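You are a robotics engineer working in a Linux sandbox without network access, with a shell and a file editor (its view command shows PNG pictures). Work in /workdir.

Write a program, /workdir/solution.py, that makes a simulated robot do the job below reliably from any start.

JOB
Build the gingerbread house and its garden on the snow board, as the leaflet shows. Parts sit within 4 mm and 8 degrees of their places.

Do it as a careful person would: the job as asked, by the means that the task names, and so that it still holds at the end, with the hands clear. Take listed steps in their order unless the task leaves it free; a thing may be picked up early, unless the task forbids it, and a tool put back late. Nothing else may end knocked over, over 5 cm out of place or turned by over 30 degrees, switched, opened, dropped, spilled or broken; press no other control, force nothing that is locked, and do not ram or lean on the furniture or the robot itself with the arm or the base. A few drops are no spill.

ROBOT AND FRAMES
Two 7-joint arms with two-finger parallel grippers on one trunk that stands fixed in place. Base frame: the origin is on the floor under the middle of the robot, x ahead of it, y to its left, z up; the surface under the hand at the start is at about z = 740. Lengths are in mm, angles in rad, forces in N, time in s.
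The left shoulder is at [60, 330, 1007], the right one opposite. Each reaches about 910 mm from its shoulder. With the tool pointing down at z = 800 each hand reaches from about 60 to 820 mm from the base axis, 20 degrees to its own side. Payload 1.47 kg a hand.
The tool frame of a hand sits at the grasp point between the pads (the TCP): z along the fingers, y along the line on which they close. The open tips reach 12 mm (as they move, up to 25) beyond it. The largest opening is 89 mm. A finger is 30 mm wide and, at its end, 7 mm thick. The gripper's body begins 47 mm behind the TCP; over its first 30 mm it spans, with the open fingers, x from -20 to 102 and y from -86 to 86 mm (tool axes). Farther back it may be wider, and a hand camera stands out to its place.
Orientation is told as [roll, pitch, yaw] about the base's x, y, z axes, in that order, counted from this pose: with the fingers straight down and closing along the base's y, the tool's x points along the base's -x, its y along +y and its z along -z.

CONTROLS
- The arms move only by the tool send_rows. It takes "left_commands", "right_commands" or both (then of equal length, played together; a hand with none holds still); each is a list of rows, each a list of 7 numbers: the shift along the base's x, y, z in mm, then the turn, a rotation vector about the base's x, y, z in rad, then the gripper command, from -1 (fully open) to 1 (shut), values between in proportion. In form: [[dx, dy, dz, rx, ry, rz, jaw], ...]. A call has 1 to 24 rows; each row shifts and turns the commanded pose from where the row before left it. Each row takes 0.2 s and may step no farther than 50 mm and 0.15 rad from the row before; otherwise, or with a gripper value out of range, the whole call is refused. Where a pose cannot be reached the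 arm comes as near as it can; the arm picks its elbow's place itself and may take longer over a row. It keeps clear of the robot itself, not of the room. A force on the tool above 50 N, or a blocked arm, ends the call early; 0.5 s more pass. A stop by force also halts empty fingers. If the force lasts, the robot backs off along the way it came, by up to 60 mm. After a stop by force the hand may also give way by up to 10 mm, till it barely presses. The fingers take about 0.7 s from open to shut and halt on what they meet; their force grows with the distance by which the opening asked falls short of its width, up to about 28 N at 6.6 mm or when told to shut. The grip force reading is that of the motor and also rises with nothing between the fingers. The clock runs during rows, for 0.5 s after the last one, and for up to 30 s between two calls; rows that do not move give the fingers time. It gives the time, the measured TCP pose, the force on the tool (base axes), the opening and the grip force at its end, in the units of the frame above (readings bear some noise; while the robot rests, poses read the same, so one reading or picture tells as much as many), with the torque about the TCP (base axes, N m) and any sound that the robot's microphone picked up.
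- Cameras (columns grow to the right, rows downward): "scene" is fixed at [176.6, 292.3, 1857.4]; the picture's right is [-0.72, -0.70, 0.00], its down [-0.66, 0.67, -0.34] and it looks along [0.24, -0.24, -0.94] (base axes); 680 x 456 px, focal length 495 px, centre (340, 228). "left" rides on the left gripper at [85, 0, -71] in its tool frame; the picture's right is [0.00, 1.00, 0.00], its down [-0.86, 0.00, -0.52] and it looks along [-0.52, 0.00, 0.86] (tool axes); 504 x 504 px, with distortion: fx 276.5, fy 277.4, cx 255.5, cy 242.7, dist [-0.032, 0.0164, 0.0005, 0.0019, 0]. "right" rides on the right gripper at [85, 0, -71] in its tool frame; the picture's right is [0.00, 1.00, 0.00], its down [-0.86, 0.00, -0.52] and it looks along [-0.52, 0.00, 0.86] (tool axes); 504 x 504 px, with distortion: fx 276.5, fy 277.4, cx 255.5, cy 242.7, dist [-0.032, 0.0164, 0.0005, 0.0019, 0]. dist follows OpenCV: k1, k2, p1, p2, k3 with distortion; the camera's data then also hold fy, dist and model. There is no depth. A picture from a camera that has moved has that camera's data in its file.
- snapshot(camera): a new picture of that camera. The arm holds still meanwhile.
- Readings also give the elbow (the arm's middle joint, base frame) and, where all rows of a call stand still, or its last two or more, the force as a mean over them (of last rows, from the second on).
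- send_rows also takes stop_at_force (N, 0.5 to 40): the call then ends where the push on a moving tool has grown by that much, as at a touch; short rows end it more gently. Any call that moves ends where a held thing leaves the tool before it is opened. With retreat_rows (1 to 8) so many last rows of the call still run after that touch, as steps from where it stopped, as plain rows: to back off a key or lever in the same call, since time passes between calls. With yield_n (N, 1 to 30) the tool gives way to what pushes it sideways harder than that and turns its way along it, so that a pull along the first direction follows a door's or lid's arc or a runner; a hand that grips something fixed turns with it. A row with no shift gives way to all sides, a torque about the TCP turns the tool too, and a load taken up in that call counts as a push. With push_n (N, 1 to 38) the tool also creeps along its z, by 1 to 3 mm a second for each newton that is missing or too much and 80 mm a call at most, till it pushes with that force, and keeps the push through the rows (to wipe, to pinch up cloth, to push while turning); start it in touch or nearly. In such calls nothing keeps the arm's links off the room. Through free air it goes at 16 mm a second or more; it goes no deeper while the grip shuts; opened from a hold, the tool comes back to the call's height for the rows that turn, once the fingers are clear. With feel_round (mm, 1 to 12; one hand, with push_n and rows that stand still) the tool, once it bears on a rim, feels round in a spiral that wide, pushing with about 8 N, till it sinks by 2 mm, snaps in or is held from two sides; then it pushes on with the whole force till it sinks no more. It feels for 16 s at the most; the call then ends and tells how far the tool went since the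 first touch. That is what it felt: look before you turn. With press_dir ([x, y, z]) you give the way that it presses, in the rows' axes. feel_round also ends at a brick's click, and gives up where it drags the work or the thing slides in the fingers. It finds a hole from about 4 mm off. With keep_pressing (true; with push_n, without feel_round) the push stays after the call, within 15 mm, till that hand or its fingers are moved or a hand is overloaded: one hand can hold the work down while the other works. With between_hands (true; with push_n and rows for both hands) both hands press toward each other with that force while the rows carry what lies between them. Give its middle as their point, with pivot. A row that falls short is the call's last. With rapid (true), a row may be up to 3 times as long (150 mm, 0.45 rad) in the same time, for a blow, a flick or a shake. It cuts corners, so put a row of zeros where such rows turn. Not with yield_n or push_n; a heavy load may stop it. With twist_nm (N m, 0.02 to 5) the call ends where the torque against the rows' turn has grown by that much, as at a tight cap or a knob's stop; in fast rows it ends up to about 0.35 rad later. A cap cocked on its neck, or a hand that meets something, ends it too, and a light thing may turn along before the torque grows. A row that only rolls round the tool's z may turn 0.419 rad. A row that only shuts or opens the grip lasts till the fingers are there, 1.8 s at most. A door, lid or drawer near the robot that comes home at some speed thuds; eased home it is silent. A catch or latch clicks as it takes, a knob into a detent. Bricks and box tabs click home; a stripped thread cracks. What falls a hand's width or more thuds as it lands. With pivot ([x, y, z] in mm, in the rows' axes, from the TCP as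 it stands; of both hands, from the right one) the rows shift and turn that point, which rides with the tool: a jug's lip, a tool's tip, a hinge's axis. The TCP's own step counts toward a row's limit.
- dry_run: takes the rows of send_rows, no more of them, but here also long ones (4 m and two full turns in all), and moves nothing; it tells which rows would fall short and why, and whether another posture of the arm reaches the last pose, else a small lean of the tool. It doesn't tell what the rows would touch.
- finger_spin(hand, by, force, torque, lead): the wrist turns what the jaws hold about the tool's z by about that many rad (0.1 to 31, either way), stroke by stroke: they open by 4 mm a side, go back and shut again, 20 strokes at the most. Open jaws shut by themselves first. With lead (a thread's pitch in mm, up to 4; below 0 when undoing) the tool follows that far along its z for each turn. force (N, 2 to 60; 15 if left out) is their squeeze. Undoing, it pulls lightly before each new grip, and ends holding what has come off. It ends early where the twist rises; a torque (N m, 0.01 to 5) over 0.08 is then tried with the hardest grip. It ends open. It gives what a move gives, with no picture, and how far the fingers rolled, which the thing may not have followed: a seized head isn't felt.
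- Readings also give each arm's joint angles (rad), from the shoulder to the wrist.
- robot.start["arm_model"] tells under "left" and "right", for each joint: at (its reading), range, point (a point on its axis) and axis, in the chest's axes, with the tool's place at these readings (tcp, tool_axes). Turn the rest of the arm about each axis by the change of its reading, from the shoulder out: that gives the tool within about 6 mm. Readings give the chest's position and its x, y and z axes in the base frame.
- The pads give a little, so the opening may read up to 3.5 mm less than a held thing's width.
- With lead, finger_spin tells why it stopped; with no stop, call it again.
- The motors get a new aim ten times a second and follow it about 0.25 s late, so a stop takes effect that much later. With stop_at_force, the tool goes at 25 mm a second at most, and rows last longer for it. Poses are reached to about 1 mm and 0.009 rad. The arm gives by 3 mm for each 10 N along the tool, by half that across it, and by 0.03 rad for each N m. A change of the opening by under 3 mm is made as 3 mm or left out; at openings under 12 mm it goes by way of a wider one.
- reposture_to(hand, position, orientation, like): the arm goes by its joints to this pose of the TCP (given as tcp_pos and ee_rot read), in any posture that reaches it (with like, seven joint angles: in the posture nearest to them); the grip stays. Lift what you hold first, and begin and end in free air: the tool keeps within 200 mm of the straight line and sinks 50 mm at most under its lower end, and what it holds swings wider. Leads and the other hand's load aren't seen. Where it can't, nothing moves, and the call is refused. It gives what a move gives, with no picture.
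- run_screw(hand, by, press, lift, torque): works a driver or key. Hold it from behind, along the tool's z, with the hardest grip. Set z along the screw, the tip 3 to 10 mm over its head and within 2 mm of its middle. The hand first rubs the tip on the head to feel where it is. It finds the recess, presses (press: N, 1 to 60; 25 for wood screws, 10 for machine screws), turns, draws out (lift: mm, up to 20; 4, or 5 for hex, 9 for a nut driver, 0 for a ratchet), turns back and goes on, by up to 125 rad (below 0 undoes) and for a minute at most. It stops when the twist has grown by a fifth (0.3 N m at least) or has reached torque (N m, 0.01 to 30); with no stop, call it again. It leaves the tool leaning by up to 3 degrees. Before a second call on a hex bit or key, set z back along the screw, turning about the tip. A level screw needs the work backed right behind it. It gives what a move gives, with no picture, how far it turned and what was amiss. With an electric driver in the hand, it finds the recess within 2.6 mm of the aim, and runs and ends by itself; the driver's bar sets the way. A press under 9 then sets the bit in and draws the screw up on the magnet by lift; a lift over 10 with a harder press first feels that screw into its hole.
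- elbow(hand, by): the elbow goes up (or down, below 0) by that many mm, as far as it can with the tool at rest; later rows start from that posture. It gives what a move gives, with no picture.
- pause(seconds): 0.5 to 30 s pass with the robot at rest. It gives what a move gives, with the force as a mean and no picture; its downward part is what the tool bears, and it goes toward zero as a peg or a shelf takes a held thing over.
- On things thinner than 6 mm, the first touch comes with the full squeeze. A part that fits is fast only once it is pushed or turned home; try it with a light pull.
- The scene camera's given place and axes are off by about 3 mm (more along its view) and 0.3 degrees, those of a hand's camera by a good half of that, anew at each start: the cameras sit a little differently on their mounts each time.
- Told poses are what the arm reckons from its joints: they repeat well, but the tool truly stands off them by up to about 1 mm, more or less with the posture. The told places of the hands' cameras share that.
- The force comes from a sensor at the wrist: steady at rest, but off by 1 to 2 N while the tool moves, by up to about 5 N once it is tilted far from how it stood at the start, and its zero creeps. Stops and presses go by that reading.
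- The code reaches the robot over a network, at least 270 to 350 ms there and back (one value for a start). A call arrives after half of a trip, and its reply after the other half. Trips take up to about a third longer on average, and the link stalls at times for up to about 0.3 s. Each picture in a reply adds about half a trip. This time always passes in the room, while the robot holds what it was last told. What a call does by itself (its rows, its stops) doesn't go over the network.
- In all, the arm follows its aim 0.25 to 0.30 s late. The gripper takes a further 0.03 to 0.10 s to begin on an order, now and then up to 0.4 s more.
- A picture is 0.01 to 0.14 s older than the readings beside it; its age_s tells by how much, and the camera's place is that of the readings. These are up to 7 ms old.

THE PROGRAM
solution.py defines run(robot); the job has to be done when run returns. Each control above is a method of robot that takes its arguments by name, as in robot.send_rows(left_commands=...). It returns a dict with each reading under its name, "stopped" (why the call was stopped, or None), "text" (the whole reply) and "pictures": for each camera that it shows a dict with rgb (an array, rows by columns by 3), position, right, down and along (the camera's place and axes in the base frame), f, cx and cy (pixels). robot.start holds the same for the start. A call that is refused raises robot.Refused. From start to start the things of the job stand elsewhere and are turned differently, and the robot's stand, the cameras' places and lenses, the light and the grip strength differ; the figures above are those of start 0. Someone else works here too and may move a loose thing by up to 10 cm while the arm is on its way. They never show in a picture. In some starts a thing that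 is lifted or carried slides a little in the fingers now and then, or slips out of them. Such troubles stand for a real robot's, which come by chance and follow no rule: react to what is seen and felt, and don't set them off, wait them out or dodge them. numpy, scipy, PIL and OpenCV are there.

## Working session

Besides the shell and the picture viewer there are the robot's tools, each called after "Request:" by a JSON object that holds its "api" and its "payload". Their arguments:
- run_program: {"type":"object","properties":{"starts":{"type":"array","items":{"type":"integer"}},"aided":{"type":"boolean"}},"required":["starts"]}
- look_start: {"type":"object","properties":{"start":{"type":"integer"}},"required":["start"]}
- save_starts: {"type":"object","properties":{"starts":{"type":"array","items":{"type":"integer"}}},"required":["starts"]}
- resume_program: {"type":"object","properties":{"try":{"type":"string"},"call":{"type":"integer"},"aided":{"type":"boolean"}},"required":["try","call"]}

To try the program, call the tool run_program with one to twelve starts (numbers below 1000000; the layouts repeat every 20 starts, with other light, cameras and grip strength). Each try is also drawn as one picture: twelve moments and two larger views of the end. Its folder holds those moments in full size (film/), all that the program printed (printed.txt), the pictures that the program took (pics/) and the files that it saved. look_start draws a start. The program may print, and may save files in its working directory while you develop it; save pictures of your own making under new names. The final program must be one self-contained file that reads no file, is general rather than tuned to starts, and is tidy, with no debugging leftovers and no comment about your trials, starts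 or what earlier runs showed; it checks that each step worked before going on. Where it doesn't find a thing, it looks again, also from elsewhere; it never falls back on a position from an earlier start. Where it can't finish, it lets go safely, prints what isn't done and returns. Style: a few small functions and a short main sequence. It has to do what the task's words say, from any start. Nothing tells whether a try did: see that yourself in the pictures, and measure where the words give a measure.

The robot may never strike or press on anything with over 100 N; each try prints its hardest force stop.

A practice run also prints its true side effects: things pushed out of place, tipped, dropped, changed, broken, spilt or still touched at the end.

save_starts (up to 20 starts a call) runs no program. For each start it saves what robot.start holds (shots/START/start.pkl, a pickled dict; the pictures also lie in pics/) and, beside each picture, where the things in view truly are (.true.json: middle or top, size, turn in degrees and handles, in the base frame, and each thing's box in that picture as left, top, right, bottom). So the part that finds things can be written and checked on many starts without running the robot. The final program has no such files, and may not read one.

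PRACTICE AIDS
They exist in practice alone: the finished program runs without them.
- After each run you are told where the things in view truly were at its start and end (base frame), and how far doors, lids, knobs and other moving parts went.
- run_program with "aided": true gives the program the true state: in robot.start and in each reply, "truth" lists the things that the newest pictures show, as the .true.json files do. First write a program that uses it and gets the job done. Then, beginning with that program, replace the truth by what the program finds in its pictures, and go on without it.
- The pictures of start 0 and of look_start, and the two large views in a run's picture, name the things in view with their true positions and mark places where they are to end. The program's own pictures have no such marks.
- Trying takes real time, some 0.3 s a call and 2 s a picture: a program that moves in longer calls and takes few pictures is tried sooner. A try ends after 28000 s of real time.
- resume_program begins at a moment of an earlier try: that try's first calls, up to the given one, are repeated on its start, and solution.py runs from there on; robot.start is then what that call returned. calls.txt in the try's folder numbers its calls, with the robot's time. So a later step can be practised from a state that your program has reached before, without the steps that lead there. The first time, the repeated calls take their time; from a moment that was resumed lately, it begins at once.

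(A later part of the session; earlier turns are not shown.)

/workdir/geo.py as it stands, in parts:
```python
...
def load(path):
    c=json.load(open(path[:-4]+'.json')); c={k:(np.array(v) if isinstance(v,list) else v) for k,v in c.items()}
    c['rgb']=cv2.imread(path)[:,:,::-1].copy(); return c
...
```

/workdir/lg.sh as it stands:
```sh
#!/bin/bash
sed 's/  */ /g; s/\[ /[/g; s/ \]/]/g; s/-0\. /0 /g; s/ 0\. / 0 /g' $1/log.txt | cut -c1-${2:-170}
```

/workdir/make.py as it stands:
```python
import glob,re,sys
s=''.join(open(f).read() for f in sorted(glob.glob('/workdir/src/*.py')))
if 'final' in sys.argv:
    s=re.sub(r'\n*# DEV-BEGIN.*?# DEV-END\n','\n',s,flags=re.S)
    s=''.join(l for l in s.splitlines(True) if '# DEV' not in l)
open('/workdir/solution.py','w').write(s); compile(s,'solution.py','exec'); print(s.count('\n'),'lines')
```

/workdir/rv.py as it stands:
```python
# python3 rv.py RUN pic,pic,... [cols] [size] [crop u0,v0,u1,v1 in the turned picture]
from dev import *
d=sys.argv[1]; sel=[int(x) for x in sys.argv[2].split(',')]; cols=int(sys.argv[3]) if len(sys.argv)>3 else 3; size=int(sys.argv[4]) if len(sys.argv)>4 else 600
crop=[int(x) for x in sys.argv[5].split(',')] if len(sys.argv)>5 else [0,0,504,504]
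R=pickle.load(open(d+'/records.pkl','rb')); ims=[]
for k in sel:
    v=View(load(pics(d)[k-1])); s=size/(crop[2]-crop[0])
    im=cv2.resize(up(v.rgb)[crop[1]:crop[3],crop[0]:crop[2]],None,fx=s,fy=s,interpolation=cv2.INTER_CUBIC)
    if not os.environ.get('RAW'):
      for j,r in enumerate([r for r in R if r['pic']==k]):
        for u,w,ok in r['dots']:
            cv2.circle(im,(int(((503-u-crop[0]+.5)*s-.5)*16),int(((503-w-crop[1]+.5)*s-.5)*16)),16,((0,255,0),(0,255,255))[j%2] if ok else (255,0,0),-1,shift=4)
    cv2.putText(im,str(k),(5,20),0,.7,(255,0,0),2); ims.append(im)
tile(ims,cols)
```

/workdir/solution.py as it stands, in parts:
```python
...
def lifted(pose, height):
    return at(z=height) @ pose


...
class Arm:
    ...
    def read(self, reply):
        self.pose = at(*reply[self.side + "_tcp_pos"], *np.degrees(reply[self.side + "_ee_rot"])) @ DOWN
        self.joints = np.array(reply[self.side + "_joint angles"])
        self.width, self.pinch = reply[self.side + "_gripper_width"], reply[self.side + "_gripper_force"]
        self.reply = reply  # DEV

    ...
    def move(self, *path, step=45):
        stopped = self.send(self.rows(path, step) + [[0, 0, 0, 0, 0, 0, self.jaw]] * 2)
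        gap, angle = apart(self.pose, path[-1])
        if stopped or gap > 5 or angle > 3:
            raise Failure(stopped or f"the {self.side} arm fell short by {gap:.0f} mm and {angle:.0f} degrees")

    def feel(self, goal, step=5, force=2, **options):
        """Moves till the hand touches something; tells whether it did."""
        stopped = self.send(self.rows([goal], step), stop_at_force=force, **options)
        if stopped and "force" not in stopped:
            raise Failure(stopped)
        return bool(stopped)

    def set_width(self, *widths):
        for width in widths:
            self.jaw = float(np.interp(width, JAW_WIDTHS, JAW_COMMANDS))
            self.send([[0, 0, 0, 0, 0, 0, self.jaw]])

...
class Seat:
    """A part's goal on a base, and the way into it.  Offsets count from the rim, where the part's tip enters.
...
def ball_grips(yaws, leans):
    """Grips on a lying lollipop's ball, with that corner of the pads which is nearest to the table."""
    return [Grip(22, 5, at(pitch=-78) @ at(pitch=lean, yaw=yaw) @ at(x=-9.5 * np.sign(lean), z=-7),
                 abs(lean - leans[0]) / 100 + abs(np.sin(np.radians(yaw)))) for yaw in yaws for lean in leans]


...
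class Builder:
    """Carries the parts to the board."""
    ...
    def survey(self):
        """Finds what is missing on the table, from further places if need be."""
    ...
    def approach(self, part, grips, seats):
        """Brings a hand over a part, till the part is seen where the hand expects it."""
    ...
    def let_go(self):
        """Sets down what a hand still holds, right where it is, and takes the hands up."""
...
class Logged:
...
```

```bash
cd /workdir && cat t11.py && python3 t11.py 018 | head -150; cat runs/018_start117/pics/$(ls runs/018_start117/pics | grep json | sed -n 8p) | head -50
```

```text
from dev import *
for d in sorted(glob.glob(f'runs/{sys.argv[1]}*')):
    R=pickle.load(open(d+'/records.pkl','rb')); T=pickle.load(open(d+'/end.pkl','rb')); b=[t for t in T if t['name']=='snow board'][0]
    true=at(*b['centre'][:2],760,yaw=b['yaw'])@at(y=2)
    P=pics(d); print(d)
    seen={}
    for r in R:
        side=P[r['pic']-1].split('_')[-1][:-4]
        if side not in seen:
            told=View(load(P[r['pic']-1])).pose; seen[side]=vec(inv(told)@r['view']); print(side,'mount',seen[side], 'cam in tool',vec(inv(r['tool'])@told))
    for r in R:
        if r['name']!='snow board': continue
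        side=P[r['pic']-1].split('_')[-1][:-4]
        p=carry(inv(true),r['tool'][:3,3]); p[2]=0; p[:2]=np.clip(p[:2],[-120,-85],[120,85])
        e=carry(r['pose'],p)-carry(true,p); flat=at(yaw=heading(r['tool']))
        print(r['pic'],side[0],'h',round(r['tool'][2,3]-760),'yaw',round(heading(r['tool'])),'base',e.round(1),'tool',(flat[:3,:3].T@e).round(1),'rot',vec(inv(true)@r['pose'])[3:])
runs/018_start100
left mount [ 1.1 -1.5  3.9  0.   0.  -0.1] cam in tool [ 85.5  -1.1 -71.1 -31.1  -0.   90. ]
right mount [-1.7  1.3 -0.8  0.  -0.  -0.1] cam in tool [ 84.9   0.  -70.4 -31.2  -0.1  90. ]
4 l h 201 yaw -92 base [-0.5  1.   0.6] tool [-1.  -0.6  0.6] rot [ 0.2 -0.1  0.2]
5 l h 131 yaw -92 base [-0.5  0.9  0.3] tool [-0.9 -0.5  0.3] rot [0.3 0.  0.2]
6 l h 186 yaw -92 base [-0.5  1.   0.4] tool [-1.  -0.5  0.4] rot [ 0.2 -0.   0.2]
8 l h 202 yaw -92 base [-0.7  0.6 -0.3] tool [-0.6 -0.7 -0.3] rot [ 0.1 -0.1  0.2]
9 l h 142 yaw -92 base [-0.5  0.8 -0.2] tool [-0.8 -0.5 -0.2] rot [0.2 0.  0.2]
10 l h 199 yaw -92 base [-0.7  0.7 -0.3] tool [-0.7 -0.7 -0.3] rot [ 0.1 -0.   0.2]
12 l h 206 yaw -2 base [-0.9  1.6 -0.3] tool [-0.9  1.5 -0.3] rot [-0.1 -0.1  0.3]
13 l h 148 yaw -2 base [-1.4  1.5 -0.2] tool [-1.4  1.4 -0.2] rot [-0.1  0.1  0.2]
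14 l h 132 yaw -2 base [-0.9  1.5  0. ] tool [-0.9  1.4  0. ] rot [-0.1 -0.   0.3]
16 l h 206 yaw -2 base [-1.4  1.5 -0.4] tool [-1.4  1.5 -0.4] rot [-0.1  0.   0.2]
17 l h 148 yaw -2 base [-1.6  1.3 -0.3] tool [-1.6  1.3 -0.3] rot [-0.2  0.   0.3]
18 l h 133 yaw -2 base [-1.7  1.5 -0.1] tool [-1.8  1.5 -0.1] rot [-0.1  0.   0.2]
20 r h 119 yaw 174 base [-0.2  0.3 -0.1] tool [ 0.3 -0.2 -0.1] rot [0.1 0.  0.4]
21 r h 49 yaw 173 base [-0.7  0.3 -0.1] tool [ 0.7 -0.2 -0.1] rot [ 0.  -0.   0.3]
22 r h 105 yaw 178 base [-0.3  0.  -0.2] tool [ 0.3 -0.  -0.2] rot [0.1 0.  0.4]
24 l h 195 yaw -2 base [-1.2  1.8  0.7] tool [-1.2  1.7  0.7] rot [-0.  -0.   0.3]
25 l h 135 yaw -2 base [-1.1  1.8  0.6] tool [-1.2  1.7  0.6] rot [-0.  -0.   0.3]
26 l h 178 yaw -1 base [-1.   1.6  0.6] tool [-1.   1.6  0.6] rot [-0.  -0.   0.3]
28 l h 194 yaw -2 base [-1.5  1.1 -0.2] tool [-1.5  1.1 -0.2] rot [0.  0.  0.3]
29 l h 134 yaw -1 base [-1.5  1.1 -0.4] tool [-1.5  1.1 -0.4] rot [ 0.1 -0.   0.4]
30 l h 177 yaw -2 base [-1.5  1.2 -0.4] tool [-1.6  1.1 -0.4] rot [0.1 0.  0.3]
32 l h 222 yaw -2 base [-1.1  1.6 -0.2] tool [-1.2  1.6 -0.2] rot [-0.1  0.   0.2]
33 l h 165 yaw -2 base [-1.1  1.6 -0.3] tool [-1.2  1.6 -0.3] rot [-0.1  0.   0.2]
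34 l h 223 yaw -2 base [-1.4  1.6 -0.3] tool [-1.5  1.6 -0.3] rot [-0.   0.   0.2]
36 l h 128 yaw -92 base [-1.   0.9 -0.2] tool [-0.9 -1.  -0.2] rot [-0.1  0.1  0.2]
37 l h 58 yaw -92 base [-1.7  0.7 -0.2] tool [-0.6 -1.7 -0.2] rot [0.1 0.  0.2]
38 l h 115 yaw -92 base [-1.1  0.8 -0.4] tool [-0.8 -1.1 -0.4] rot [0.3 0.  0.2]
40 r h 130 yaw -92 base [ 0.1  0.3 -0.1] tool [-0.3  0.1 -0.1] rot [0.1 0.1 0.4]
41 r h 60 yaw -92 base [ 0.3  0.3 -0. ] tool [-0.3  0.3 -0. ] rot [0.  0.1 0.4]
42 r h 116 yaw -92 base [ 0.2  0.1 -0. ] tool [-0.1  0.2 -0. ] rot [0.1 0.1 0.4]
44 l h 182 yaw -2 base [-1.6  2.9  0.4] tool [-1.7  2.9  0.4] rot [0.1 0.1 0.3]
45 l h 125 yaw -2 base [-1.8  2.   0. ] tool [-1.9  2.   0. ] rot [ 0.1 -0.   0.7]
46 l h 139 yaw -1 base [-2.2  2.3 -0. ] tool [-2.2  2.2 -0. ] rot [ 0.1 -0.1  0.7]
48 r h 184 yaw -1 base [ 0.2 -0.4 -0.2] tool [ 0.2 -0.4 -0.2] rot [ 0.1 -0.1  0.7]
49 r h 126 yaw -2 base [-0.2 -0.4 -0.2] tool [-0.2 -0.4 -0.2] rot [ 0.1 -0.2  0.8]
50 r h 143 yaw -1 base [ 0.1 -0.3 -0. ] tool [ 0.1 -0.3 -0. ] rot [ 0.1 -0.2  0.8]
52 r h 113 yaw -180 base [-0.7 -0.1 -0.4] tool [ 0.7  0.1 -0.4] rot [ 0.  -0.2  0.3]
53 r h 49 yaw 180 base [-1.   0.2  0.1] tool [ 1.  -0.2  0.1] rot [0.  0.  0.4]
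54 r h 104 yaw 179 base [-1.  -0.3  0.3] tool [1.  0.3 0.3] rot [ 0.1 -0.   0.4]
56 r h 115 yaw 177 base [-0.3  0.3  0. ] tool [ 0.4 -0.3  0. ] rot [ 0.1 -0.   0.4]
57 r h 50 yaw 177 base [-0.3  0.2  0.3] tool [ 0.3 -0.2  0.3] rot [0.1 0.1 0.3]
58 r h 106 yaw 179 base [-0.2  0.  -0.1] tool [ 0.2 -0.  -0.1] rot [0.1 0.  0.4]
61 l h 122 yaw -136 base [-1.2  0.1 -0.1] tool [ 0.8 -0.9 -0.1] rot [ 0.  -0.   0.2]
62 l h 52 yaw -137 base [-1.7  0.3  0.1] tool [ 1.  -1.4  0.1] rot [0.1 0.1 0.1]
63 l h 51 yaw -137 base [-1.9 -0.4  0. ] tool [ 1.7 -1.   0. ] rot [0.1 0.1 0.1]
64 l h 50 yaw -137 base [-1.7 -0.4  0.3] tool [ 1.6 -0.8  0.3] rot [0.1 0.1 0.1]
65 l h 49 yaw -137 base [-2.  -0.7 -0. ] tool [ 1.9 -0.9 -0. ] rot [0.1 0.1 0.1]
67 l h 125 yaw -137 base [-0.9  0.1 -0.2] tool [ 0.6 -0.7 -0.2] rot [0.1 0.  0.3]
68 l h 56 yaw -137 base [-1.5  0.3 -0. ] tool [ 0.8 -1.2 -0. ] rot [0.1 0.  0.1]
69 l h 55 yaw -137 base [-1.5  0.  -0.1] tool [ 1.1 -1.  -0.1] rot [0.1 0.  0.1]
70 l h 54 yaw -137 base [-1.5  0.1  0.2] tool [ 1.  -1.1  0.2] rot [0.  0.  0.1]
71 l h 51 yaw -137 base [-1.5 -0.   0.2] tool [ 1.1 -1.   0.2] rot [ 0.  -0.   0.1]
73 r h 122 yaw 148 base [-1.   0.3  0.3] tool [1.  0.2 0.3] rot [0.  0.  0.3]
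74 r h 53 yaw 148 base [-2.8  0.6  0.6] tool [2.7 0.9 0.6] rot [0.1 0.2 0.2]
75 r h 52 yaw 148 base [-3.4  0.7  1. ] tool [3.3 1.2 1. ] rot [0.  0.2 0.3]
76 r h 50 yaw 148 base [-3.6  0.8  0.9] tool [3.5 1.2 0.9] rot [-0.   0.3  0.3]
77 r h 49 yaw 148 base [-3.7  1.   1.1] tool [3.6 1.1 1.1] rot [-0.   0.3  0.4]
79 r h 127 yaw 149 base [-1.   0.3  0.7] tool [1.  0.2 0.7] rot [-0.   0.2  0.5]
80 r h 57 yaw 148 base [-2.   0.4  0.9] tool [2.  0.7 0.9] rot [-0.   0.3  0.4]
81 r h 55 yaw 148 base [-2.8  0.6  0.9] tool [2.7 1.  0.9] rot [-0.1  0.4  0.5]
82 r h 112 yaw 148 base [-1.1  0.1  0.7] tool [1.  0.5 0.7] rot [-0.   0.3  0.5]
runs/018_start101
left mount [-0.2  2.2 -0.9 -0.   0.  -0. ] cam in tool [ 84.4   0.8 -70.9 -31.3  -0.1  90.1]
right mount [ 0.2 -0.7  1.  -0.   0.  -0.1] cam in tool [ 84.5   0.2 -70.3 -31.1  -0.2  90. ]
4 l h 200 yaw -84 base [ 1.3  0.8 -0.4] tool [-0.6  1.3 -0.4] rot [0.2 0.  0.1]
5 l h 132 yaw -84 base [ 1.1  0.8 -0.5] tool [-0.7  1.2 -0.5] rot [0.2 0.  0.1]
6 l h 187 yaw -84 base [ 1.2  0.8 -0.3] tool [-0.6  1.2 -0.3] rot [ 0.3 -0.   0.2]
8 l h 201 yaw -84 base [ 1.3  0.8 -0.8] tool [-0.7  1.4 -0.8] rot [0.3 0.  0.2]
9 l h 130 yaw -84 base [ 1.2  0.6 -0.6] tool [-0.5  1.3 -0.6] rot [0.2 0.  0.1]
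10 l h 186 yaw -84 base [ 1.4  0.7 -0.9] tool [-0.5  1.5 -0.9] rot [0.3 0.  0.2]
12 l h 205 yaw 6 base [ 0.9  3.3 -0.8] tool [ 1.2  3.2 -0.8] rot [0.2 0.1 0.2]
13 l h 147 yaw 6 base [ 0.7  3.  -0.9] tool [ 1.   2.9 -0.9] rot [0.1 0.2 0.2]
14 l h 134 yaw 6 base [ 0.7  3.  -1.1] tool [ 1.1  2.9 -1.1] rot [0.2 0.1 0.2]
16 l h 205 yaw 6 base [ 0.9  3.2 -0.9] tool [ 1.2  3.  -0.9] rot [0.2 0.1 0.2]
17 l h 147 yaw 6 base [ 0.4  2.8 -0.8] tool [ 0.7  2.8 -0.8] rot [0.1 0.2 0.2]
18 l h 133 yaw 6 base [ 0.4  3.1 -1. ] tool [ 0.8  3.  -1. ] rot [0.1 0.2 0.2]
20 r h 117 yaw -179 base [ 0.1 -0.6 -0.4] tool [-0.1  0.6 -0.4] rot [ 0.1 -0.   0.1]
21 r h 47 yaw -179 base [-0.1 -0.8 -0.2] tool [ 0.1  0.8 -0.2] rot [ 0.1 -0.   0.1]
22 r h 47 yaw -179 base [ 0.  -0.8 -0.1] tool [-0.   0.8 -0.1] rot [ 0.1 -0.   0.1]
23 r h 44 yaw -179 base [ 0.2 -0.9 -0.1] tool [-0.1  0.9 -0.1] rot [ 0.2 -0.   0.1]
24 r h 42 yaw -179 base [ 0.2 -0.8 -0.1] tool [-0.1  0.8 -0.1] rot [ 0.1 -0.   0.1]
33 r h 195 yaw 6 base [1.5 1.4 0.9] tool [1.6 1.2 0.9] rot [0.1 0.2 0.2]
34 r h 134 yaw 6 base [1.5 1.3 1.1] tool [1.6 1.1 1.1] rot [0.1 0.1 0.3]
35 r h 134 yaw 6 base [1.6 0.9 0.7] tool [1.7 0.7 0.7] rot [0.1 0.2 0.2]
36 r h 133 yaw 1 base [1.4 0.7 0.7] tool [1.5 0.7 0.7] rot [0.2 0.3 0.1]
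37 r h 136 yaw -4 base [1.3 0.8 0.8] tool [1.2 0.9 0.8] rot [0.1 0.3 0.1]
38 r h 134 yaw -8 base [1.3 0.7 0.9] tool [1.2 0.9 0.9] rot [0.1 0.3 0.2]
39 r h 135 yaw -12 base [1.3 1.1 1.1] tool [1.  1.3 1.1] rot [0.1 0.2 0.2]
40 r h 134 yaw -7 base [1.4 0.9 0.8] tool [1.3 1.  0.8] rot [0.1 0.3 0.1]
41 r h 135 yaw 0 base [1.6 0.8 1. ] tool [1.6 0.8 1. ] rot [0.1 0.3 0.2]
42 r h 136 yaw 0 base [1.5 0.8 0.8] tool [1.5 0.8 0.8] rot [0.1 0.3 0.2]
44 r h 195 yaw -174 base [ 0.4 -2.7  1.1] tool [-0.1  2.7  1.1] rot [-0.   0.3  0.4]
45 r h 139 yaw -174 base [ 1.  -0.8  0.3] tool [-0.9  0.9  0.3] rot [0.1 0.1 0.4]
46 r h 136 yaw -174 base [ 0.6 -0.6  0.4] tool [-0.6  0.6  0.4] rot [0.1 0.  0.3]
47 r h 183 yaw 179 base [0.9 0.  0.5] tool [-0.9 -0.1  0.5] rot [0.1 0.1 0.1]
49 l h 195 yaw 6 base [ 0.4  2.2 -1.3] tool [ 0.6  2.2 -1.3] rot [0.1 0.  0.3]
50 l h 135 yaw 6 base [ 0.5  1.9 -1.3] tool [ 0.7  1.8 -1.3] rot [0.1 0.1 0.2]
51 l h 134 yaw 6 base [ 0.4  2.5 -1.2] tool [ 0.7  2.4 -1.2] rot [0.1 0.1 0.3]
52 l h 135 yaw 10 base [ 0.4  2.3 -1.4] tool [ 0.8  2.2 -1.4] rot [0.1 0.1 0.4]
53 l h 181 yaw 12 base [ 0.3  2.5 -1.5] tool [ 0.9  2.4 -1.5] rot [0.1 0.1 0.3]
55 r h 222 yaw 7 base [0.9 1.7 0.1] tool [1.1 1.6 0.1] rot [-0.1  0.2  0.1]
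56 r h 165 yaw 6 base [0.9 1.1 0.3] tool [1.  1.  0.3] rot [-0.1  0.2  0.1]
57 r h 224 yaw 6 base [0.8 1.6 0.3] tool [1.  1.5 0.3] rot [-0.1  0.2  0.1]
59 r h 131 yaw 96 base [-0.6  0.3  0.2] tool [0.4 0.6 0.2] rot [-0.   0.1 -0. ]
60 r h 60 yaw 96 base [-0.4  0.4  0.3] tool [0.5 0.4 0.3] rot [-0.  0.  0.]
61 r h 116 yaw 96 base [-0.4  0.2  0.3] tool [0.2 0.4 0.3] rot [-0.   0.   0.1]
63 r h 131 yaw -84 base [1.7 0.1 0.7] tool [0.1 1.7 0.7] rot [0.2 0.1 0.1]
64 r h 61 yaw -84 base [ 1.6 -0.5  0.7] tool [0.7 1.5 0.7] rot [0.2 0.1 0.1]
65 r h 116 yaw -84 base [ 1.9 -0.1  0.4] tool [0.3 1.8 0.4] rot [0.3 0.2 0.1]
67 r h 185 yaw 6 base [0.4 2.5 0. ] tool [0.6 2.4 0. ] rot [ 0.3  0.2 -0.7]
68 r h 125 yaw 5 base [0.5 1.9 0. ] tool [0.7 1.9 0. ] rot [ 0.3  0.2 -0.8]
69 r h 142 yaw 5 base [0.7 2.4 0.3] tool [0.9 2.3 0.3] rot [ 0.2  0.3 -0.7]
71 r h 184 yaw 6 base [ 1.   0.8 -0. ] tool [ 1.1  0.7 -0. ] rot [0.1 0.4 0.3]
72 r h 126 yaw 7 base [1.  0.6 0. ] tool [1.  0.4 0. ] rot [0.1 0.4 0.2]
73 r h 142 yaw 7 base [1.2 0.8 0.1] tool [1.3 0.7 0.1] rot [0.1 0.3 0.3]
75 r h 115 yaw -172 base [-0.3 -1.2  0.8] tool [0.4 1.2 0.8] rot [0.  0.1 0.1]
76 r h 44 yaw -172 base [-0.4 -1.3  0.9] tool [0.5 1.3 0.9] rot [0.2 0.1 0. ]
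77 r h 100 yaw -174 base [-0.2 -0.9  0.6] tool [0.3 0.9 0.6] rot [ 0.1 -0.1  0.1]
79 r h 115 yaw -176 base [ 0.4 -0.6  0.3] tool [-0.4  0.7  0.3] rot [ 0.1 -0.1  0.1]
80 r h 44 yaw -175 base [-0.  -0.4  0.4] tool [0.1 0.4 0.4] rot [ 0.2 -0.1 -0.1]
81 r h 99 yaw -174 base [-0.1 -0.3  0.5] tool [0.1 0.3 0.5] rot [ 0.2 -0.1 -0. ]
83 r h 123 yaw 111 base [-1.  -0.1 -0.2] tool [ 0.3  0.9 -0.2] rot [ 0.3 -0.  -0.1]
84 r h 53 yaw 111 base [-0.7  0.3 -0. ] tool [ 0.5  0.6 -0. ] rot [ 0.2 -0.  -0.1]
85 r h 115 yaw 111 base [-1.2  0.8 -0. ] tool [ 1.2  0.8 -0. ] rot [0.3 0.  0.1]
88 r h 123 yaw 156 base [-0.5 -0.4  0.6] tool [0.3 0.6 0.6] rot [ 0.1 -0.  -0.1]
89 r h 55 yaw 156 base [-2.   0.   0.8] tool [1.8 0.8 0.8] rot [ 0.1  0.  -0.4]
90 r h 113 yaw 156 base [-0.7 -0.3  0.7] tool [0.5 0.6 0.7] rot [ 0.1 -0.  -0.1]
runs/018_start106
left mount [ 0.4 -0.1  4.5  0.   0.   0.2] cam in tool [ 84.6   1.  -70.8 -31.2  -0.1  90.1]
right mount [-0.7 -0.8 -1.1  0.   0.  -0.1] cam in tool [ 84.8  -0.1 -70.3 -31.   -0.1  90.1]
6 l h 202 yaw -97 base [ 0.4 -0.5  0.3] tool [0.5 0.5 0.3] rot [-0.   0.1  0.4]
7 l h 131 yaw -98 base [-0.7 -0.7  1.4] tool [ 0.8 -0.6  1.4] rot [0.2 0.2 0.3]
8 l h 186 yaw -98 base [ 0.4 -0.2  0.1] tool [0.1 0.5 0.1] rot [-0.   0.1  0.4]
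10 l h 202 yaw -98 base [ 0.6  0.4 -0.6] tool [-0.5  0.6 -0.6] rot [-0.3  0.2  0.4]
11 l h 130 yaw -98 base [ 0.2  1.  -0.5] tool [-1.1  0.  -0.5] rot [-0.3  0.2  0.4]
12 l h 185 yaw -97 base [ 0.7  0.7 -0.6] tool [-0.8  0.6 -0.6] rot [-0.3  0.2  0.4]
14 l h 205 yaw -8 base [-0.4  1.9 -1.2] tool [-0.7  1.9 -1.2] rot [-0.4 -0.1  0.4]
15 l h 148 yaw -8 base [-1.   1.6 -0.7] tool [-1.2  1.4 -0.7] rot [-0.3 -0.2  0.4]
16 l h 134 yaw -7 base [-1.1  1.7 -0.6] tool [-1.3  1.6 -0.6] rot [-0.3 -0.2  0.4]
18 l h 204 yaw -8 base [ 0.4  2.1 -1. ] tool [ 0.1  2.1 -1. ] rot [-0.3 -0.2  0.4]
19 l h 148 yaw -7 base [-0.1  2.2 -0.5] tool [-0.4  2.1 -0.5] rot [-0.3 -0.1  0.4]
20 l h 135 yaw -7 base [-0.2  1.8 -0.6] tool [-0.5  1.7 -0.6] rot [-0.3 -0.1  0.4]
22 r h 119 yaw -12 base [ 0.   0.5 -0.7] tool [-0.1  0.5 -0.7] rot [-0.1 -0.2  0.3]
23 r h 50 yaw -13 base [ 0.   0.2 -0.8] tool [-0.   0.2 -0.8] rot [-0.2 -0.2  0.3]
24 r h 106 yaw -8 base [ 0.3  0.7 -0.6] tool [ 0.2  0.7 -0.6] rot [-0.  -0.2  0.3]
26 r h 193 yaw -8 base [ 1.   1.  -0.9] tool [ 0.8  1.1 -0.9] rot [ 0.  -0.2  0.3]
27 r h 132 yaw -8 base [ 0.8  0.5 -0.5] tool [ 0.7  0.6 -0.5] rot [-0.  -0.2  0.3]
{"position": [412.6, -19.8, 966.2], "right": [-0.9969, -0.0795, 0.0042], "down": [-0.0682, 0.8789, 0.4721], "along": [-0.0412, 0.4703, -0.8816], "f": 276.5, "cx": 255.5, "cy": 242.7, "fy": 277.4, "dist": [-0.032, 0.0164, 0.0005, 0.0019, 0], "model": "radial", "age_s": 0.032}Exception ignored on flushing sys.stdout:
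BrokenPipeError: [Errno 32] Broken pipe
```

```bash
cd /workdir && for s in 101 109 111; do echo "--- $s"; grep -n -i -B4 -A3 "thud\|left the tool" runs/015_start$s/log.txt | grep -v "fit \|find " | sed 's/  */ /g' | cut -c1-220 | tail -28; done
```

```text
--- 101
548-[1208.9 c809 p155] FAIL it does not stay in place [('snow board', [426.0, -66.0, 750.0], -84.0, 0), ('gable wall', [495.0, -58.0, 816.0], -84.0, 0), ('gable wall', [407.0, -63.0, 828.0], -87.0, 0), ('chocolate door p
549-[1208.9 c809 p155] == roof panel
550-[1208.9 c809 p155] plan roof panel: right cost 0.44 grip [ 0. 4.5 33.8 0. 0. 180. ] goal [33.59 23. 88.91 45. 0. 90. ]
552:[1229.6 c820 p156] STOP send_rows stopped in row 1 (right hand): the held thing left the tool; the commanded pose is now the measured one
553-[1229.6 c820 p156] grip 0.8 width 17.6 force 1.7
554-[1232.0 c822 p156] grip 1.5 width 17.2 force 2.4
555-[1234.5 c824 p156] grip 2.2 width 17.2 force 4.3
556:[1239.4 c827 p156] STOP send_rows stopped in row 11 (right hand): the held thing left the tool; the commanded pose is now the measured one
557:[1239.4 c827 p156] TEXT ['heard: thud']
558:[1239.4 c827 p156] FAIL insert stopped in row 11 (right hand): the held thing left the tool; the commanded pose is now the measured one 0.0 15.3
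559:[1243.3 c830 p156] FAIL stopped in row 11 (right hand): the held thing left the tool; the commanded pose is now the measured one [('snow board', [426.0, -66.0, 750.0], -84.0, 0), ('gable wall', [495.0, -58.0, 816.0],
560-[1243.3 c830 p156] == roof panel
561-[1243.3 c830 p156] plan roof panel: right cost 0.24 grip [ 0. 4.5 33.8 0. 0. 180. ] goal [33.59 23. 88.91 45. 0. 90. ]
--
582-[1363.8 c896 p165] FAIL it met something on the way down [('snow board', [426.0, -66.0, 750.0], -84.0, 0), ('gable wall', [495.0, -58.0, 816.0], -84.0, 0), ('gable wall', [407.0, -63.0, 828.0], -87.0, 0), ('chocolate
583-[1368.7 c898 p165] == roof panel
584-[1368.7 c898 p165] plan roof panel: right cost 0.50 grip [ 0. 4.5 33.8 0. 0. 0. ] goal [-33.59 23. 88.91 45. 0. -90. ]
586:[1385.9 c908 p166] STOP send_rows stopped in row 1 (right hand): the held thing left the tool; the commanded pose is now the measured one
587-[1385.9 c908 p166] grip 0.8 width 17.2 force 1.0
588-[1388.2 c910 p166] grip 1.5 width 17.2 force 2.6
589-[1390.7 c912 p166] grip 2.2 width 16.8 force 4.7
--- 109
111-[ 250.1 c156 p24] == roof panel
112-[ 250.1 c156 p24] plan roof panel: right cost 0.26 grip [ 0. 4.5 33.8 0. 0. 180. ] goal [33.59 23. 88.91 45. 0. 90. ]
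114:[ 272.8 c168 p25] STOP send_rows stopped in row 1 (right hand): the held thing left the tool; the commanded pose is now the measured one
115-[ 272.8 c168 p25] grip 0.8 width 17.7 force 1.2
116-[ 275.1 c170 p25] grip 1.5 width 17.7 force 3.2
--
322-[ 673.0 c442 p77] plan upper tree: right cost 0.06 grip [ 0. 0. 70.98 0. 0. 180. ] goal [113. -22. 1. 0. 0. 90.]
325-[ 685.6 c451 p78] grip 0.8 width 6.5 force 18.9
326:[ 693.6 c454 p78] STOP send_rows stopped in row 24 (right hand): the held thing left the tool; the commanded pose is now the measured one
327:[ 693.6 c454 p78] TEXT ['heard: thud']
328:[ 693.6 c454 p78] FAIL insert stopped in row 24 (right hand): the held thing left the tool; the commanded pose is now the measured one 0.0 3.7
329:[ 697.6 c457 p78] FAIL stopped in row 24 (right hand): the held thing left the tool; the commanded pose is now the measured one [('snow board', [524.0, -3.0, 750.0], -73.0, 0), ('gable wall', [728.0, 301.0, 820.0], -
330-[ 697.6 c457 p78] == upper tree
331-[ 697.6 c457 p78] plan upper tree: right cost 0.09 grip [ 0. 0. 70.98 0. 0. 180. ] goal [113. -22. 1. 0. 0. 90.]
--- 111
417-[ 976.9 c630 p122] hand roof panel d [-0.03 0.23 -0.03 0.5 -0. 0.1 ] sq -0.019 share 0.92 n 183 pinch 3.1 true: [-3.7 -0.6 0.4] yaw 0 tilt 45/45
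418-[ 976.9 c630 p122] wide roof panel d [-0.05 0.25 0.34 0.65 0.04 0.05] share 0.96
419-[ 982.2 c633 p122] aside (0, 0) at [ 0.55 -0.01 -5.95 -0.06 0.01 -0.03] F [-0.8, -1.1, -1.7]
420:[ 983.5 c634 p122] TEXT ['heard: thud']
423-[ 986.1 c637 p123] == roof panel
--
446-[1053.7 c681 p130] hand candy stick d [ 0. -0. -0. -0.01 -0. -0.02] sq -0.001 share 0.19 n 98 pinch 6.0 true: -
447-[1053.7 c681 p130] wide candy stick d [-0.8 0.05 -1.59 0.26 -1.1 2.5 ] share 0.30
448-[1058.2 c684 p130] aside (0, 0) at [ 0.26 -0.4 -5.58 -0.15 0.02 0.43] F [0.5, -0.9, -0.7]
449:[1059.5 c685 p130] TEXT ['heard: thud']
452-[1062.0 c688 p131] == lower tree
--
810:[1800.9 c1189 p226] STOP send_rows stopped in row 6 (right hand): the held thing left the tool; the commanded pose is now the measured one
811:[1800.9 c1189 p226] TEXT ['heard: thud, thud']
812:[1800.9 c1189 p226] FAIL insert stopped in row 6 (right hand): the held thing left the tool; the commanded pose is now the measured one 0.1 19.7
813:[1804.7 c1192 p226] FAIL stopped in row 6 (right hand): the held thing left the tool; the commanded pose is now the measured one [('snow board', [377.0, 68.0, 750.0], 179.0, 0), ('gable wall', [631.0, 307.0, 814.0], 
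814-[1804.7 c1192 p226] == yellow lollipop
815-[1804.7 c1192 p226] plan yellow lollipop: right cost 0.19 grip [-18.87 0. 8.21 0. -39. 0. ] goal [ 27. -80. 32. 0. 0. -15.]
```

```bash
cd /workdir && for s in 100 101 106; do echo "--- $s"; ./lg.sh runs/018_start$s 140 | awk '/== roof/{p=1} /== candy/{p=0} p' | grep -v "find \|grip 0.8\|snow board\|plan \|STOP" | head -48; done
```

```text
--- 100
[345.3 c169 p22] == roof panel
[364.4 c178 p23] fit roof panel d [-1.6 -0.1 -0.5 0 -0.1 -0.2] share 0.86 n 304 true: [-0.4 0 -0.7] yaw -0 tilt 0/0
[377.5 c185 p23] grip 1.5 width 17.2 force 3.3
[388.1 c191 p24] hand roof panel pinch 3.3 width 17.2 true: [1.2 -0.2 -0.1] yaw -0 tilt 44/45
[388.1 c191 p24] hold roof panel d [-0.1 0.2 -1.1 0.6 0.2 -0.2] share 0.96
[394.0 c195 p25] hold roof panel d [0. -0.1 0.7 -0.3 -0.4 0.1] share 0.97
[399.6 c197 p25] touch [0. 0.] at [-0.4 0 -1.4] F [0.3 -1.2 -1.2] true: [2.4 -0.6 15.1] yaw -1 tilt 44/45
[405.3 c198 p25] push [-0.9 -0.7 0.8 0.1 0.3 0.2] F [0.2 -1.5 -0.8]
[411.4 c203 p26] fit roof panel d [-1. -2.4 -0.3 1.6 0.5 -0.4] share 0.95 n 173 true: [0.6 -3.3 1.5] yaw -0 tilt 45/45
[411.4 c203 p26] == roof panel
[420.7 c208 p27] fit roof panel d [-1.8 -1.4 0.4 0 -0.1 -0.1] share 0.89 n 308 true: [-1.8 0.3 -0.1] yaw -0 tilt 0/0
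[433.9 c215 p27] grip 1.5 width 17.2 force 5.5
[443.3 c220 p28] hand roof panel pinch 5.0 width 17.2 true: [-0.3 -0.4 0.1] yaw 1 tilt 45/45
[443.3 c220 p28] hold roof panel d [1.7 -0.3 -0.8 -0.8 -0.6 0.3] share 0.78
[449.2 c224 p29] hold roof panel d [-0.2 -0.2 -1.3 -0.5 0.4 0.1] share 0.88
[454.8 c226 p29] touch [0. 0.] at [-0.2 -0.2 -0.8] F [-1.1 -0.3 0.3] true: [-1.3 0.4 13.6] yaw 1 tilt 46/45
[463.1 c228 p29] push [-0.3 -0.2 -1.4 0.1 -0.1 -0.] F [-1. -0.3 0.4]
[469.3 c233 p30] fit roof panel d [-0.8 -1.3 1.4 0.3 -0.2 -0.1] share 0.97 n 114 true: [-2. -1.3 0.9] yaw -0 tilt 45/45
--- 101
[673.9 c347 p31] == roof panel
[687.2 c354 p32] fit roof panel d [0.8 0.2 0.3 0 0.1 0.] share 0.92 n 303 true: [0.4 -0.3 -0.4] yaw 0 tilt 0/0
[706.6 c365 p33] hand roof panel pinch 2.1 width 17.6 true: [-0.3 -0.3 -1.] yaw -0 tilt 45/45
[706.6 c365 p33] hold roof panel d [-0.5 0.1 -0.7 0.2 0 0.1] share 0.92
[712.2 c369 p34] hold roof panel d [-0.2 0 0. 0.1 -0.1 -0.2] share 0.96
[717.6 c371 p34] touch [0. 0.] at [0.7 0.3 -0.8] F [0.5 -1.2 -1.2] true: [0.1 -1.9 12.] yaw -0 tilt 45/45
[721.0 c372 p34] push [1.2 0.2 7.2 0.2 -0.1 -0.] F [0.4 -1.3 -0.4]
[722.6 c373 p34] push [2. -0.4 6.7 0.2 -0.1 -0.] F [0.5 -1.4 -0.4]
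[726.0 c376 p35] hold roof panel d [-1. -0.2 1.2 -0.5 7.8 -0.] share 0.95
[731.4 c378 p35] touch [0.5 -0.5] at [0 0 -0.3] F [0.2 -2. -0.7] true: [1.6 -1.1 12.8] yaw 6 tilt 46/45
[733.5 c379 p35] push [-0.1 -0.1 9.4 0 0.3 -0.1] F [0.2 -1.2 -0.1]
[735.4 c380 p35] push [1.3 -0.6 9.3 -0.1 0.2 -0.1] F [0.2 -1.4 -0.3]
[738.5 c383 p36] hold roof panel d [-1.4 0 -1.7 -0.1 7.5 -0.8] share 0.96
[743.9 c385 p36] touch [-1. 1.5] at [-0.5 1.2 0.4] F [0.1 -0.8 -1.6] true: [1.5 -2.3 9.1] yaw 5 tilt 46/45
[745.5 c386 p36] push [-0.1 1.8 11.2 -0.3 0.3 0.1] F [0. -1. -1.2]
[747.2 c387 p36] push [0.8 1.8 10.5 -0.3 0.3 0.1] F [0. -0.8 -1.5]
[750.4 c390 p37] hold roof panel d [-1.1 0.2 -2. 0.4 5.3 -0.7] share 0.98
[755.8 c392 p37] touch [-1.5 -2.] at [-2. -1.7 0.3] F [0. -0.7 -1.1] true: [3.1 2.1 10.5] yaw 3 tilt 45/45
[757.8 c393 p37] push [-1.3 -1.3 11. 0.1 -0.3 0.1] F [0. -0.8 -0.1]
[759.2 c394 p37] push [-1.2 -1.2 10.2 0.1 -0.2 0.1] F [-0.1 -0.2 -0.9]
[762.4 c397 p38] hold roof panel d [-0.9 0 -0.5 -0.1 5.7 0.2] share 0.93
[767.7 c399 p38] touch [2.5 1.] at [3.2 0.6 0.6] F [-0.2 -0.6 -0.8] true: [-4.4 -3.6 10.7] yaw 4 tilt 45/45
[769.2 c400 p38] push [3.7 0.8 11.5 0.1 -0.3 0.4] F [-0.2 -0.1 -1.6]
[773.1 c401 p38] push [4.2 0.6 6.9 0.1 -0.2 0.4] F [-0.5 0.1 -1.6]
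[774.8 c402 p38] push [4.9 0.1 6.4 0.2 -0.3 0.4] F [-0.3 -0.2 -1.4]
[778.1 c405 p39] hold roof panel d [1.8 -0.1 0.9 -0.1 -7.6 -0.4] share 0.97
[783.7 c407 p39] touch [2. -2.5] at [3.1 -2.5 0.4] F [-0.1 -1.6 -1.1] true: [1.9 0.8 12.2] yaw -6 tilt 45/45
[785.0 c408 p39] push [2.9 -2.2 11.4 0.1 0 -0.1] F [-0.1 -0.8 -1.1]
[788.5 c409 p39] push [3.3 -2.3 5.9 0.1 0 -0.1] F [-0.1 -0.6 -1.6]
[790.2 c410 p39] push [4.1 -2. 5.5 0.1 -0.1 -0.] F [0.1 -0.5 -1.7]
[793.5 c413 p40] hold roof panel d [1.4 -0.2 1.5 -0.1 -7.3 -1.3] share 0.99
[799.1 c415 p40] touch [-3. 0.5] at [-2.6 0.2 -0.4] F [0.2 -1.6 -1.1] true: [6.3 -3.7 13.6] yaw -7 tilt 45/45
[799.9 c416 p40] push [-3.4 1.2 11.1 0 0 -0.1] F [0.1 -1. -0.8]
[803.0 c419 p41] hold roof panel d [0.4 0.6 1.2 1.6 0.1 -0.2] share 0.91
[808.6 c421 p41] touch [0.5 3.5] at [0.8 2.8 -0.5] F [0.5 -1.7 -0.4] true: [-4.3 -3. 13.] yaw -0 tilt 46/45
[809.9 c422 p41] push [0.6 2.8 10.6 -0.3 0.1 -0.1] F [0.2 -0.6 -1.6]
[813.1 c425 p42] hold roof panel d [-1. -0.4 -1.2 -1. 4.7 -1.4] share 0.96
[818.8 c427 p42] touch [-0.5 -3.5] at [-0.4 -3.8 0.3] F [0.3 -1.1 -0.4] true: [0.2 5.1 11.2] yaw 2 tilt 44/45
[820.3 c428 p42] push [-0.3 -3.9 12.2 0 -0.2 -0.1] F [0.3 -0.8 -0.5]
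[822.1 c429 p42] FAIL transfer it does not go in 2.5 17.6
[840.1 c437 p42] FAIL it does not go in true: [297.1 -169.3 122.5] yaw 83 tilt 44/0
[845.0 c439 p42] == roof panel
[857.7 c445 p43] fit roof panel d [1. -0.9 -0.3 0 0.1 0.2] share 0.88 n 308 true: [0.5 0.1 -1.3] yaw 1 tilt 0/0
[877.1 c456 p44] hand roof panel pinch 2.7 width 17.6 true: [-1.6 -0.9 -7.5] yaw 1 tilt 46/45
[877.1 c456 p44] hold roof panel d [-1.6 -0.2 -6.2 -0.5 0.1 0.3] share 0.89
[882.7 c460 p45] hold roof panel d [0.1 -0.2 0.1 -0.4 0 0.] share 0.97
[888.1 c462 p45] touch [0. 0.] at [0.1 -0.8 -0.4] F [0.7 -1.2 -1.3] true: [-1.1 -1. 14.1] yaw 1 tilt 46/45
[891.6 c463 p45] push [0.5 -0.8 6.4 0 0.1 0.1] F [0.9 -0.8 -0.4]
--- 106
[356.8 c191 p24] == roof panel
[365.9 c196 p25] fit roof panel d [-2. 0.9 -0.4 0 -0.1 -0.] share 0.79 n 307 true: [-2.1 0.6 -0.3] yaw -0 tilt 0/0
[378.0 c203 p25] grip 1.5 width 17.7 force 4.7
[388.7 c209 p26] hand roof panel pinch 4.8 width 17.7 true: [1.2 0.1 0.1] yaw -0 tilt 45/45
[388.7 c209 p26] hold roof panel d [1.6 -0.3 -0.5 -0.9 0.1 0.1] share 0.85
[394.3 c213 p27] hold roof panel d [0 -0.1 0.2 -0.1 -0.1 -0.1] share 0.90
[399.5 c215 p27] touch [0. 0.] at [0.2 0.9 -0.9] F [-0.8 -0.8 -0.9] true: [1.1 -0.9 12.5] yaw -0 tilt 46/45
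[406.6 c217 p27] push [-0.9 1.3 0.2 -0.2 0.2 0.2] F [-0.4 -1.4 0.]
[412.5 c222 p28] fit roof panel d [-1. -1.7 -0.3 0.2 0.7 0.] share 0.89 n 160 true: [-0.7 -1.2 1.4] yaw -0 tilt 45/45
[412.5 c222 p28] == roof panel
[425.8 c229 p29] fit roof panel d [-0.6 -3.1 -0.7 -0.1 0.2 -0.] share 0.94 n 306 true: [-1.3 -1.9 -0.6] yaw -0 tilt 0/0
[438.1 c236 p29] grip 1.5 width 17.7 force 2.3
[440.6 c238 p29] grip 2.2 width 17.7 force 4.3
[448.8 c243 p30] hand roof panel pinch 5.5 width 17.7 true: [-0.7 -0.5 -0.2] yaw -0 tilt 45/45
[448.8 c243 p30] hold roof panel d [1.3 -0.5 -0.3 -1.3 -0.3 -0.3] share 0.82
[454.4 c247 p31] hold roof panel d [-0.6 -0.1 0.7 -0.1 0.6 0.1] share 0.88
[459.6 c249 p31] touch [0. 0.] at [0.2 0.5 -0.1] F [-0.1 0.3 -0.7] true: [-1.5 0.5 12.8] yaw 1 tilt 47/45
[465.3 c250 p31] push [-0.4 -0.6 1.4 0 -0.3 0.2] F [-0.1 0.7 0.1]
[471.4 c255 p32] fit roof panel d [-0.7 -2.6 1.1 0.6 -0.3 0.2] share 0.98 n 111 true: [-2.4 -0.7 1.3] yaw -1 tilt 45/45
```

```bash
cd /workdir && RAW=1 python3 rv.py runs/018_start101 33,34,35,45 2 600 && python3 - <<'E'
import pickle
for t in pickle.load(open('/workdir/runs/018_start101/end.pkl','rb')): print(t['name'],t['centre'],t['yaw'],t['tilt'])
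E
```

```text
snow board [426.0, -66.0, 750.0] -84.0 0
gable wall [407.0, -69.0, 816.0] -84.0 0
gable wall [495.0, -59.0, 816.0] -84.0 0
chocolate door panel [499.0, -290.0, 761.0] -91.0 90
lower tree piece [395.0, 45.0, 775.0] 96.0 0
lower tree piece [418.0, -181.0, 775.0] -84.0 0
biscuit fence [337.0, 10.0, 770.0] 96.0 0
biscuit fence [356.0, -160.0, 770.0] 96.0 0
side wall [446.0, -20.0, 791.0] 6.0 0
roof panel [446.0, -20.0, 856.0] -174.0 45
upper tree piece [396.0, 45.0, 795.0] 6.0 0
side wall [456.0, -106.0, 791.0] 6.0 0
roof panel [456.0, -107.0, 856.0] 6.0 45
upper tree piece [417.0, -180.0, 795.0] 6.0 0
red lollipop [346.0, -48.0, 775.0] 12.0 0
yellow lollipop [350.0, -101.0, 776.0] 54.0 4
```

View /workdir/tmp/a.png

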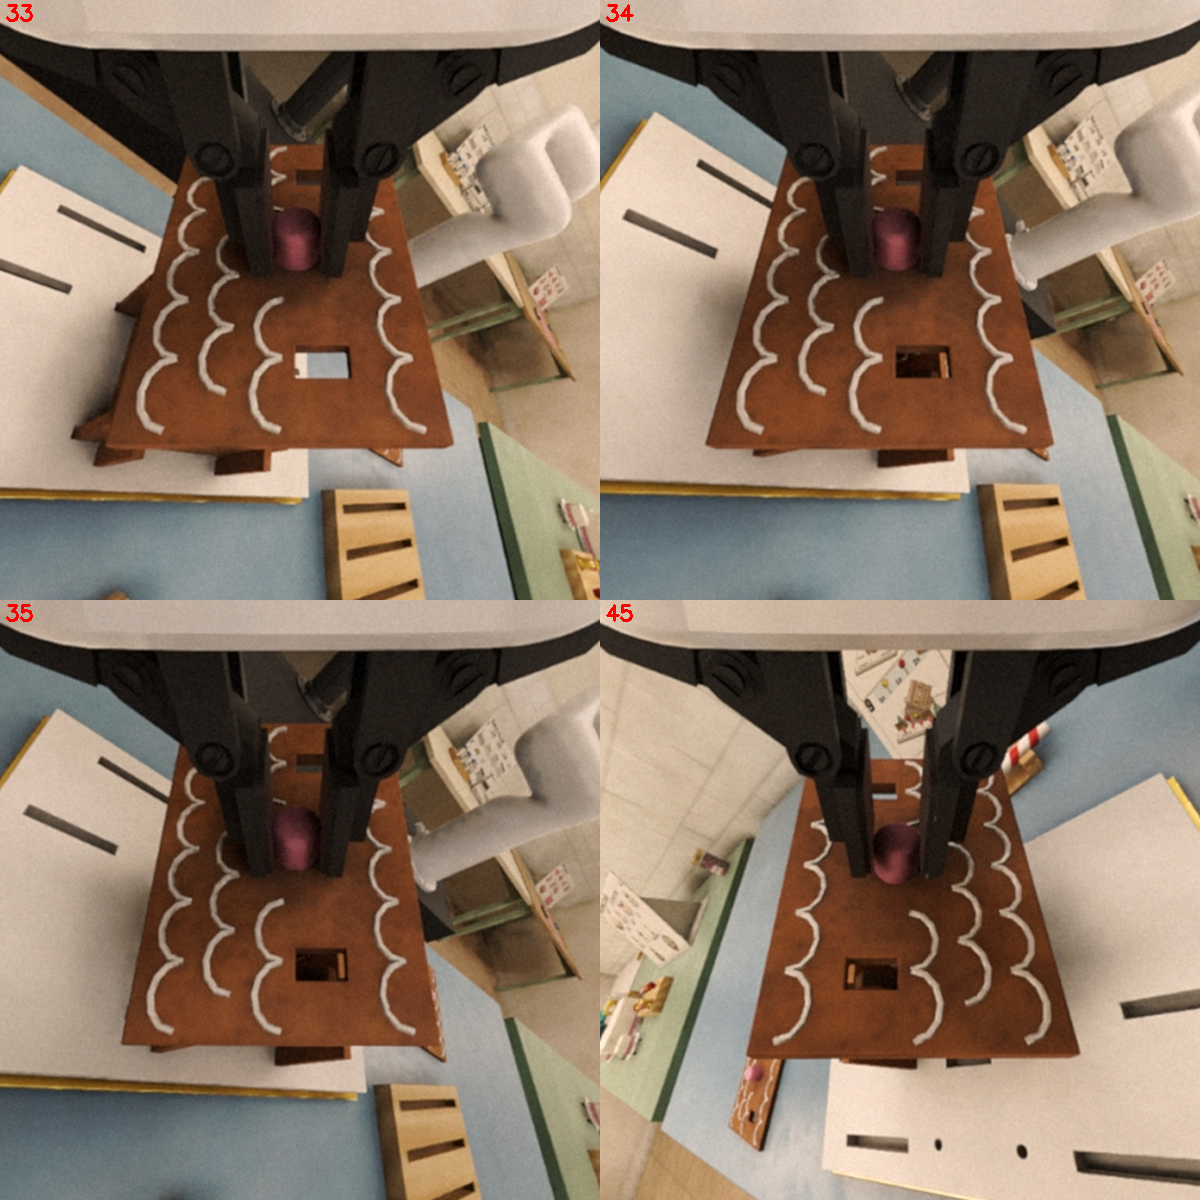

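```bash
cd /workdir
grep -rhi "heard" runs/*/log.txt runs/*/printed.txt 2>/dev/null | sed 's/.*heard/heard/' | cut -c1-60 | sort | uniq -c; ls runs | head -40; grep -i -m5 "broke\|crush\|dent" -r runs/014*/ runs/007*/ --include=*.txt | cut -c1-300
```

```text
      9 heard: thud']
      1 heard: thud, thud']
002_start1
003_start0
004_start0
005_start0
006_start0
007_start0
008_start0
009_start0
010_start0
010_start5
011_start0
012_start100
012_start101
012_start102
012_start103
012_start104
012_start105
012_start106
012_start107
012_start108
012_start109
013_start105
014_start104
014_start105
014_start108
015_start100
015_start101
015_start102
015_start103
015_start106
015_start109
015_start111
015_start114
015_start117
015_start118
016_start117
017_start100
017_start101
017_start106
017_start117
```

```bash
cd /workdir && python3 make.py && cat >> solution.py <<'E'

def run(robot):
    robot = Logged(robot)
    b = Builder(robot)
    b.survey()
    k = int(abs(robot.start["left_tcp_pos"][0]) * 10 + abs(robot.start["right_tcp_pos"][1]) * 10) % 3
    P = b.scene.parts
    out = []
    for part, grips, force in [(P[5], P[5].grips, (7.5, 10, 14)[k]), (P[7], P[7].grips, (14, 18, 23)[k]),
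                               (P[14], ball_grips((0, 180), (0, 20)), (9, 11, 13)[k]), (P[15], ball_grips((0, 180), (0, 20)), (15, 18, 22)[k])]:
        try:
            arm, grip, seat = b.approach(part, grips, [Seat(part, None, part.pose)])
            tool = part.pose @ grip.tool
            arm.move(lifted(tool, 45)); arm.feel(tool, force=3); arm.move(tool)
            arm.grip(grip.width, 4.5)
            w = arm.width; seq = []
            for more in (1.0, 2.0, 3.0):
                arm.set_width(w + 4, w - more - force / 4.2); arm.read(robot.pause(seconds=0.5))
                seq.append((arm.width, arm.pinch))
                if arm.pinch > force * 0.9: break
            out.append(f"{part.name} {force} {seq}")
            arm.set_width(w + 12); arm.move(lifted(arm.pose, 70))
        except Failure as e:
            out.append(f"{part.name} FAIL {e}"); b.let_go()
    print("\n".join(out))
E
```

```text
1115 lines
```

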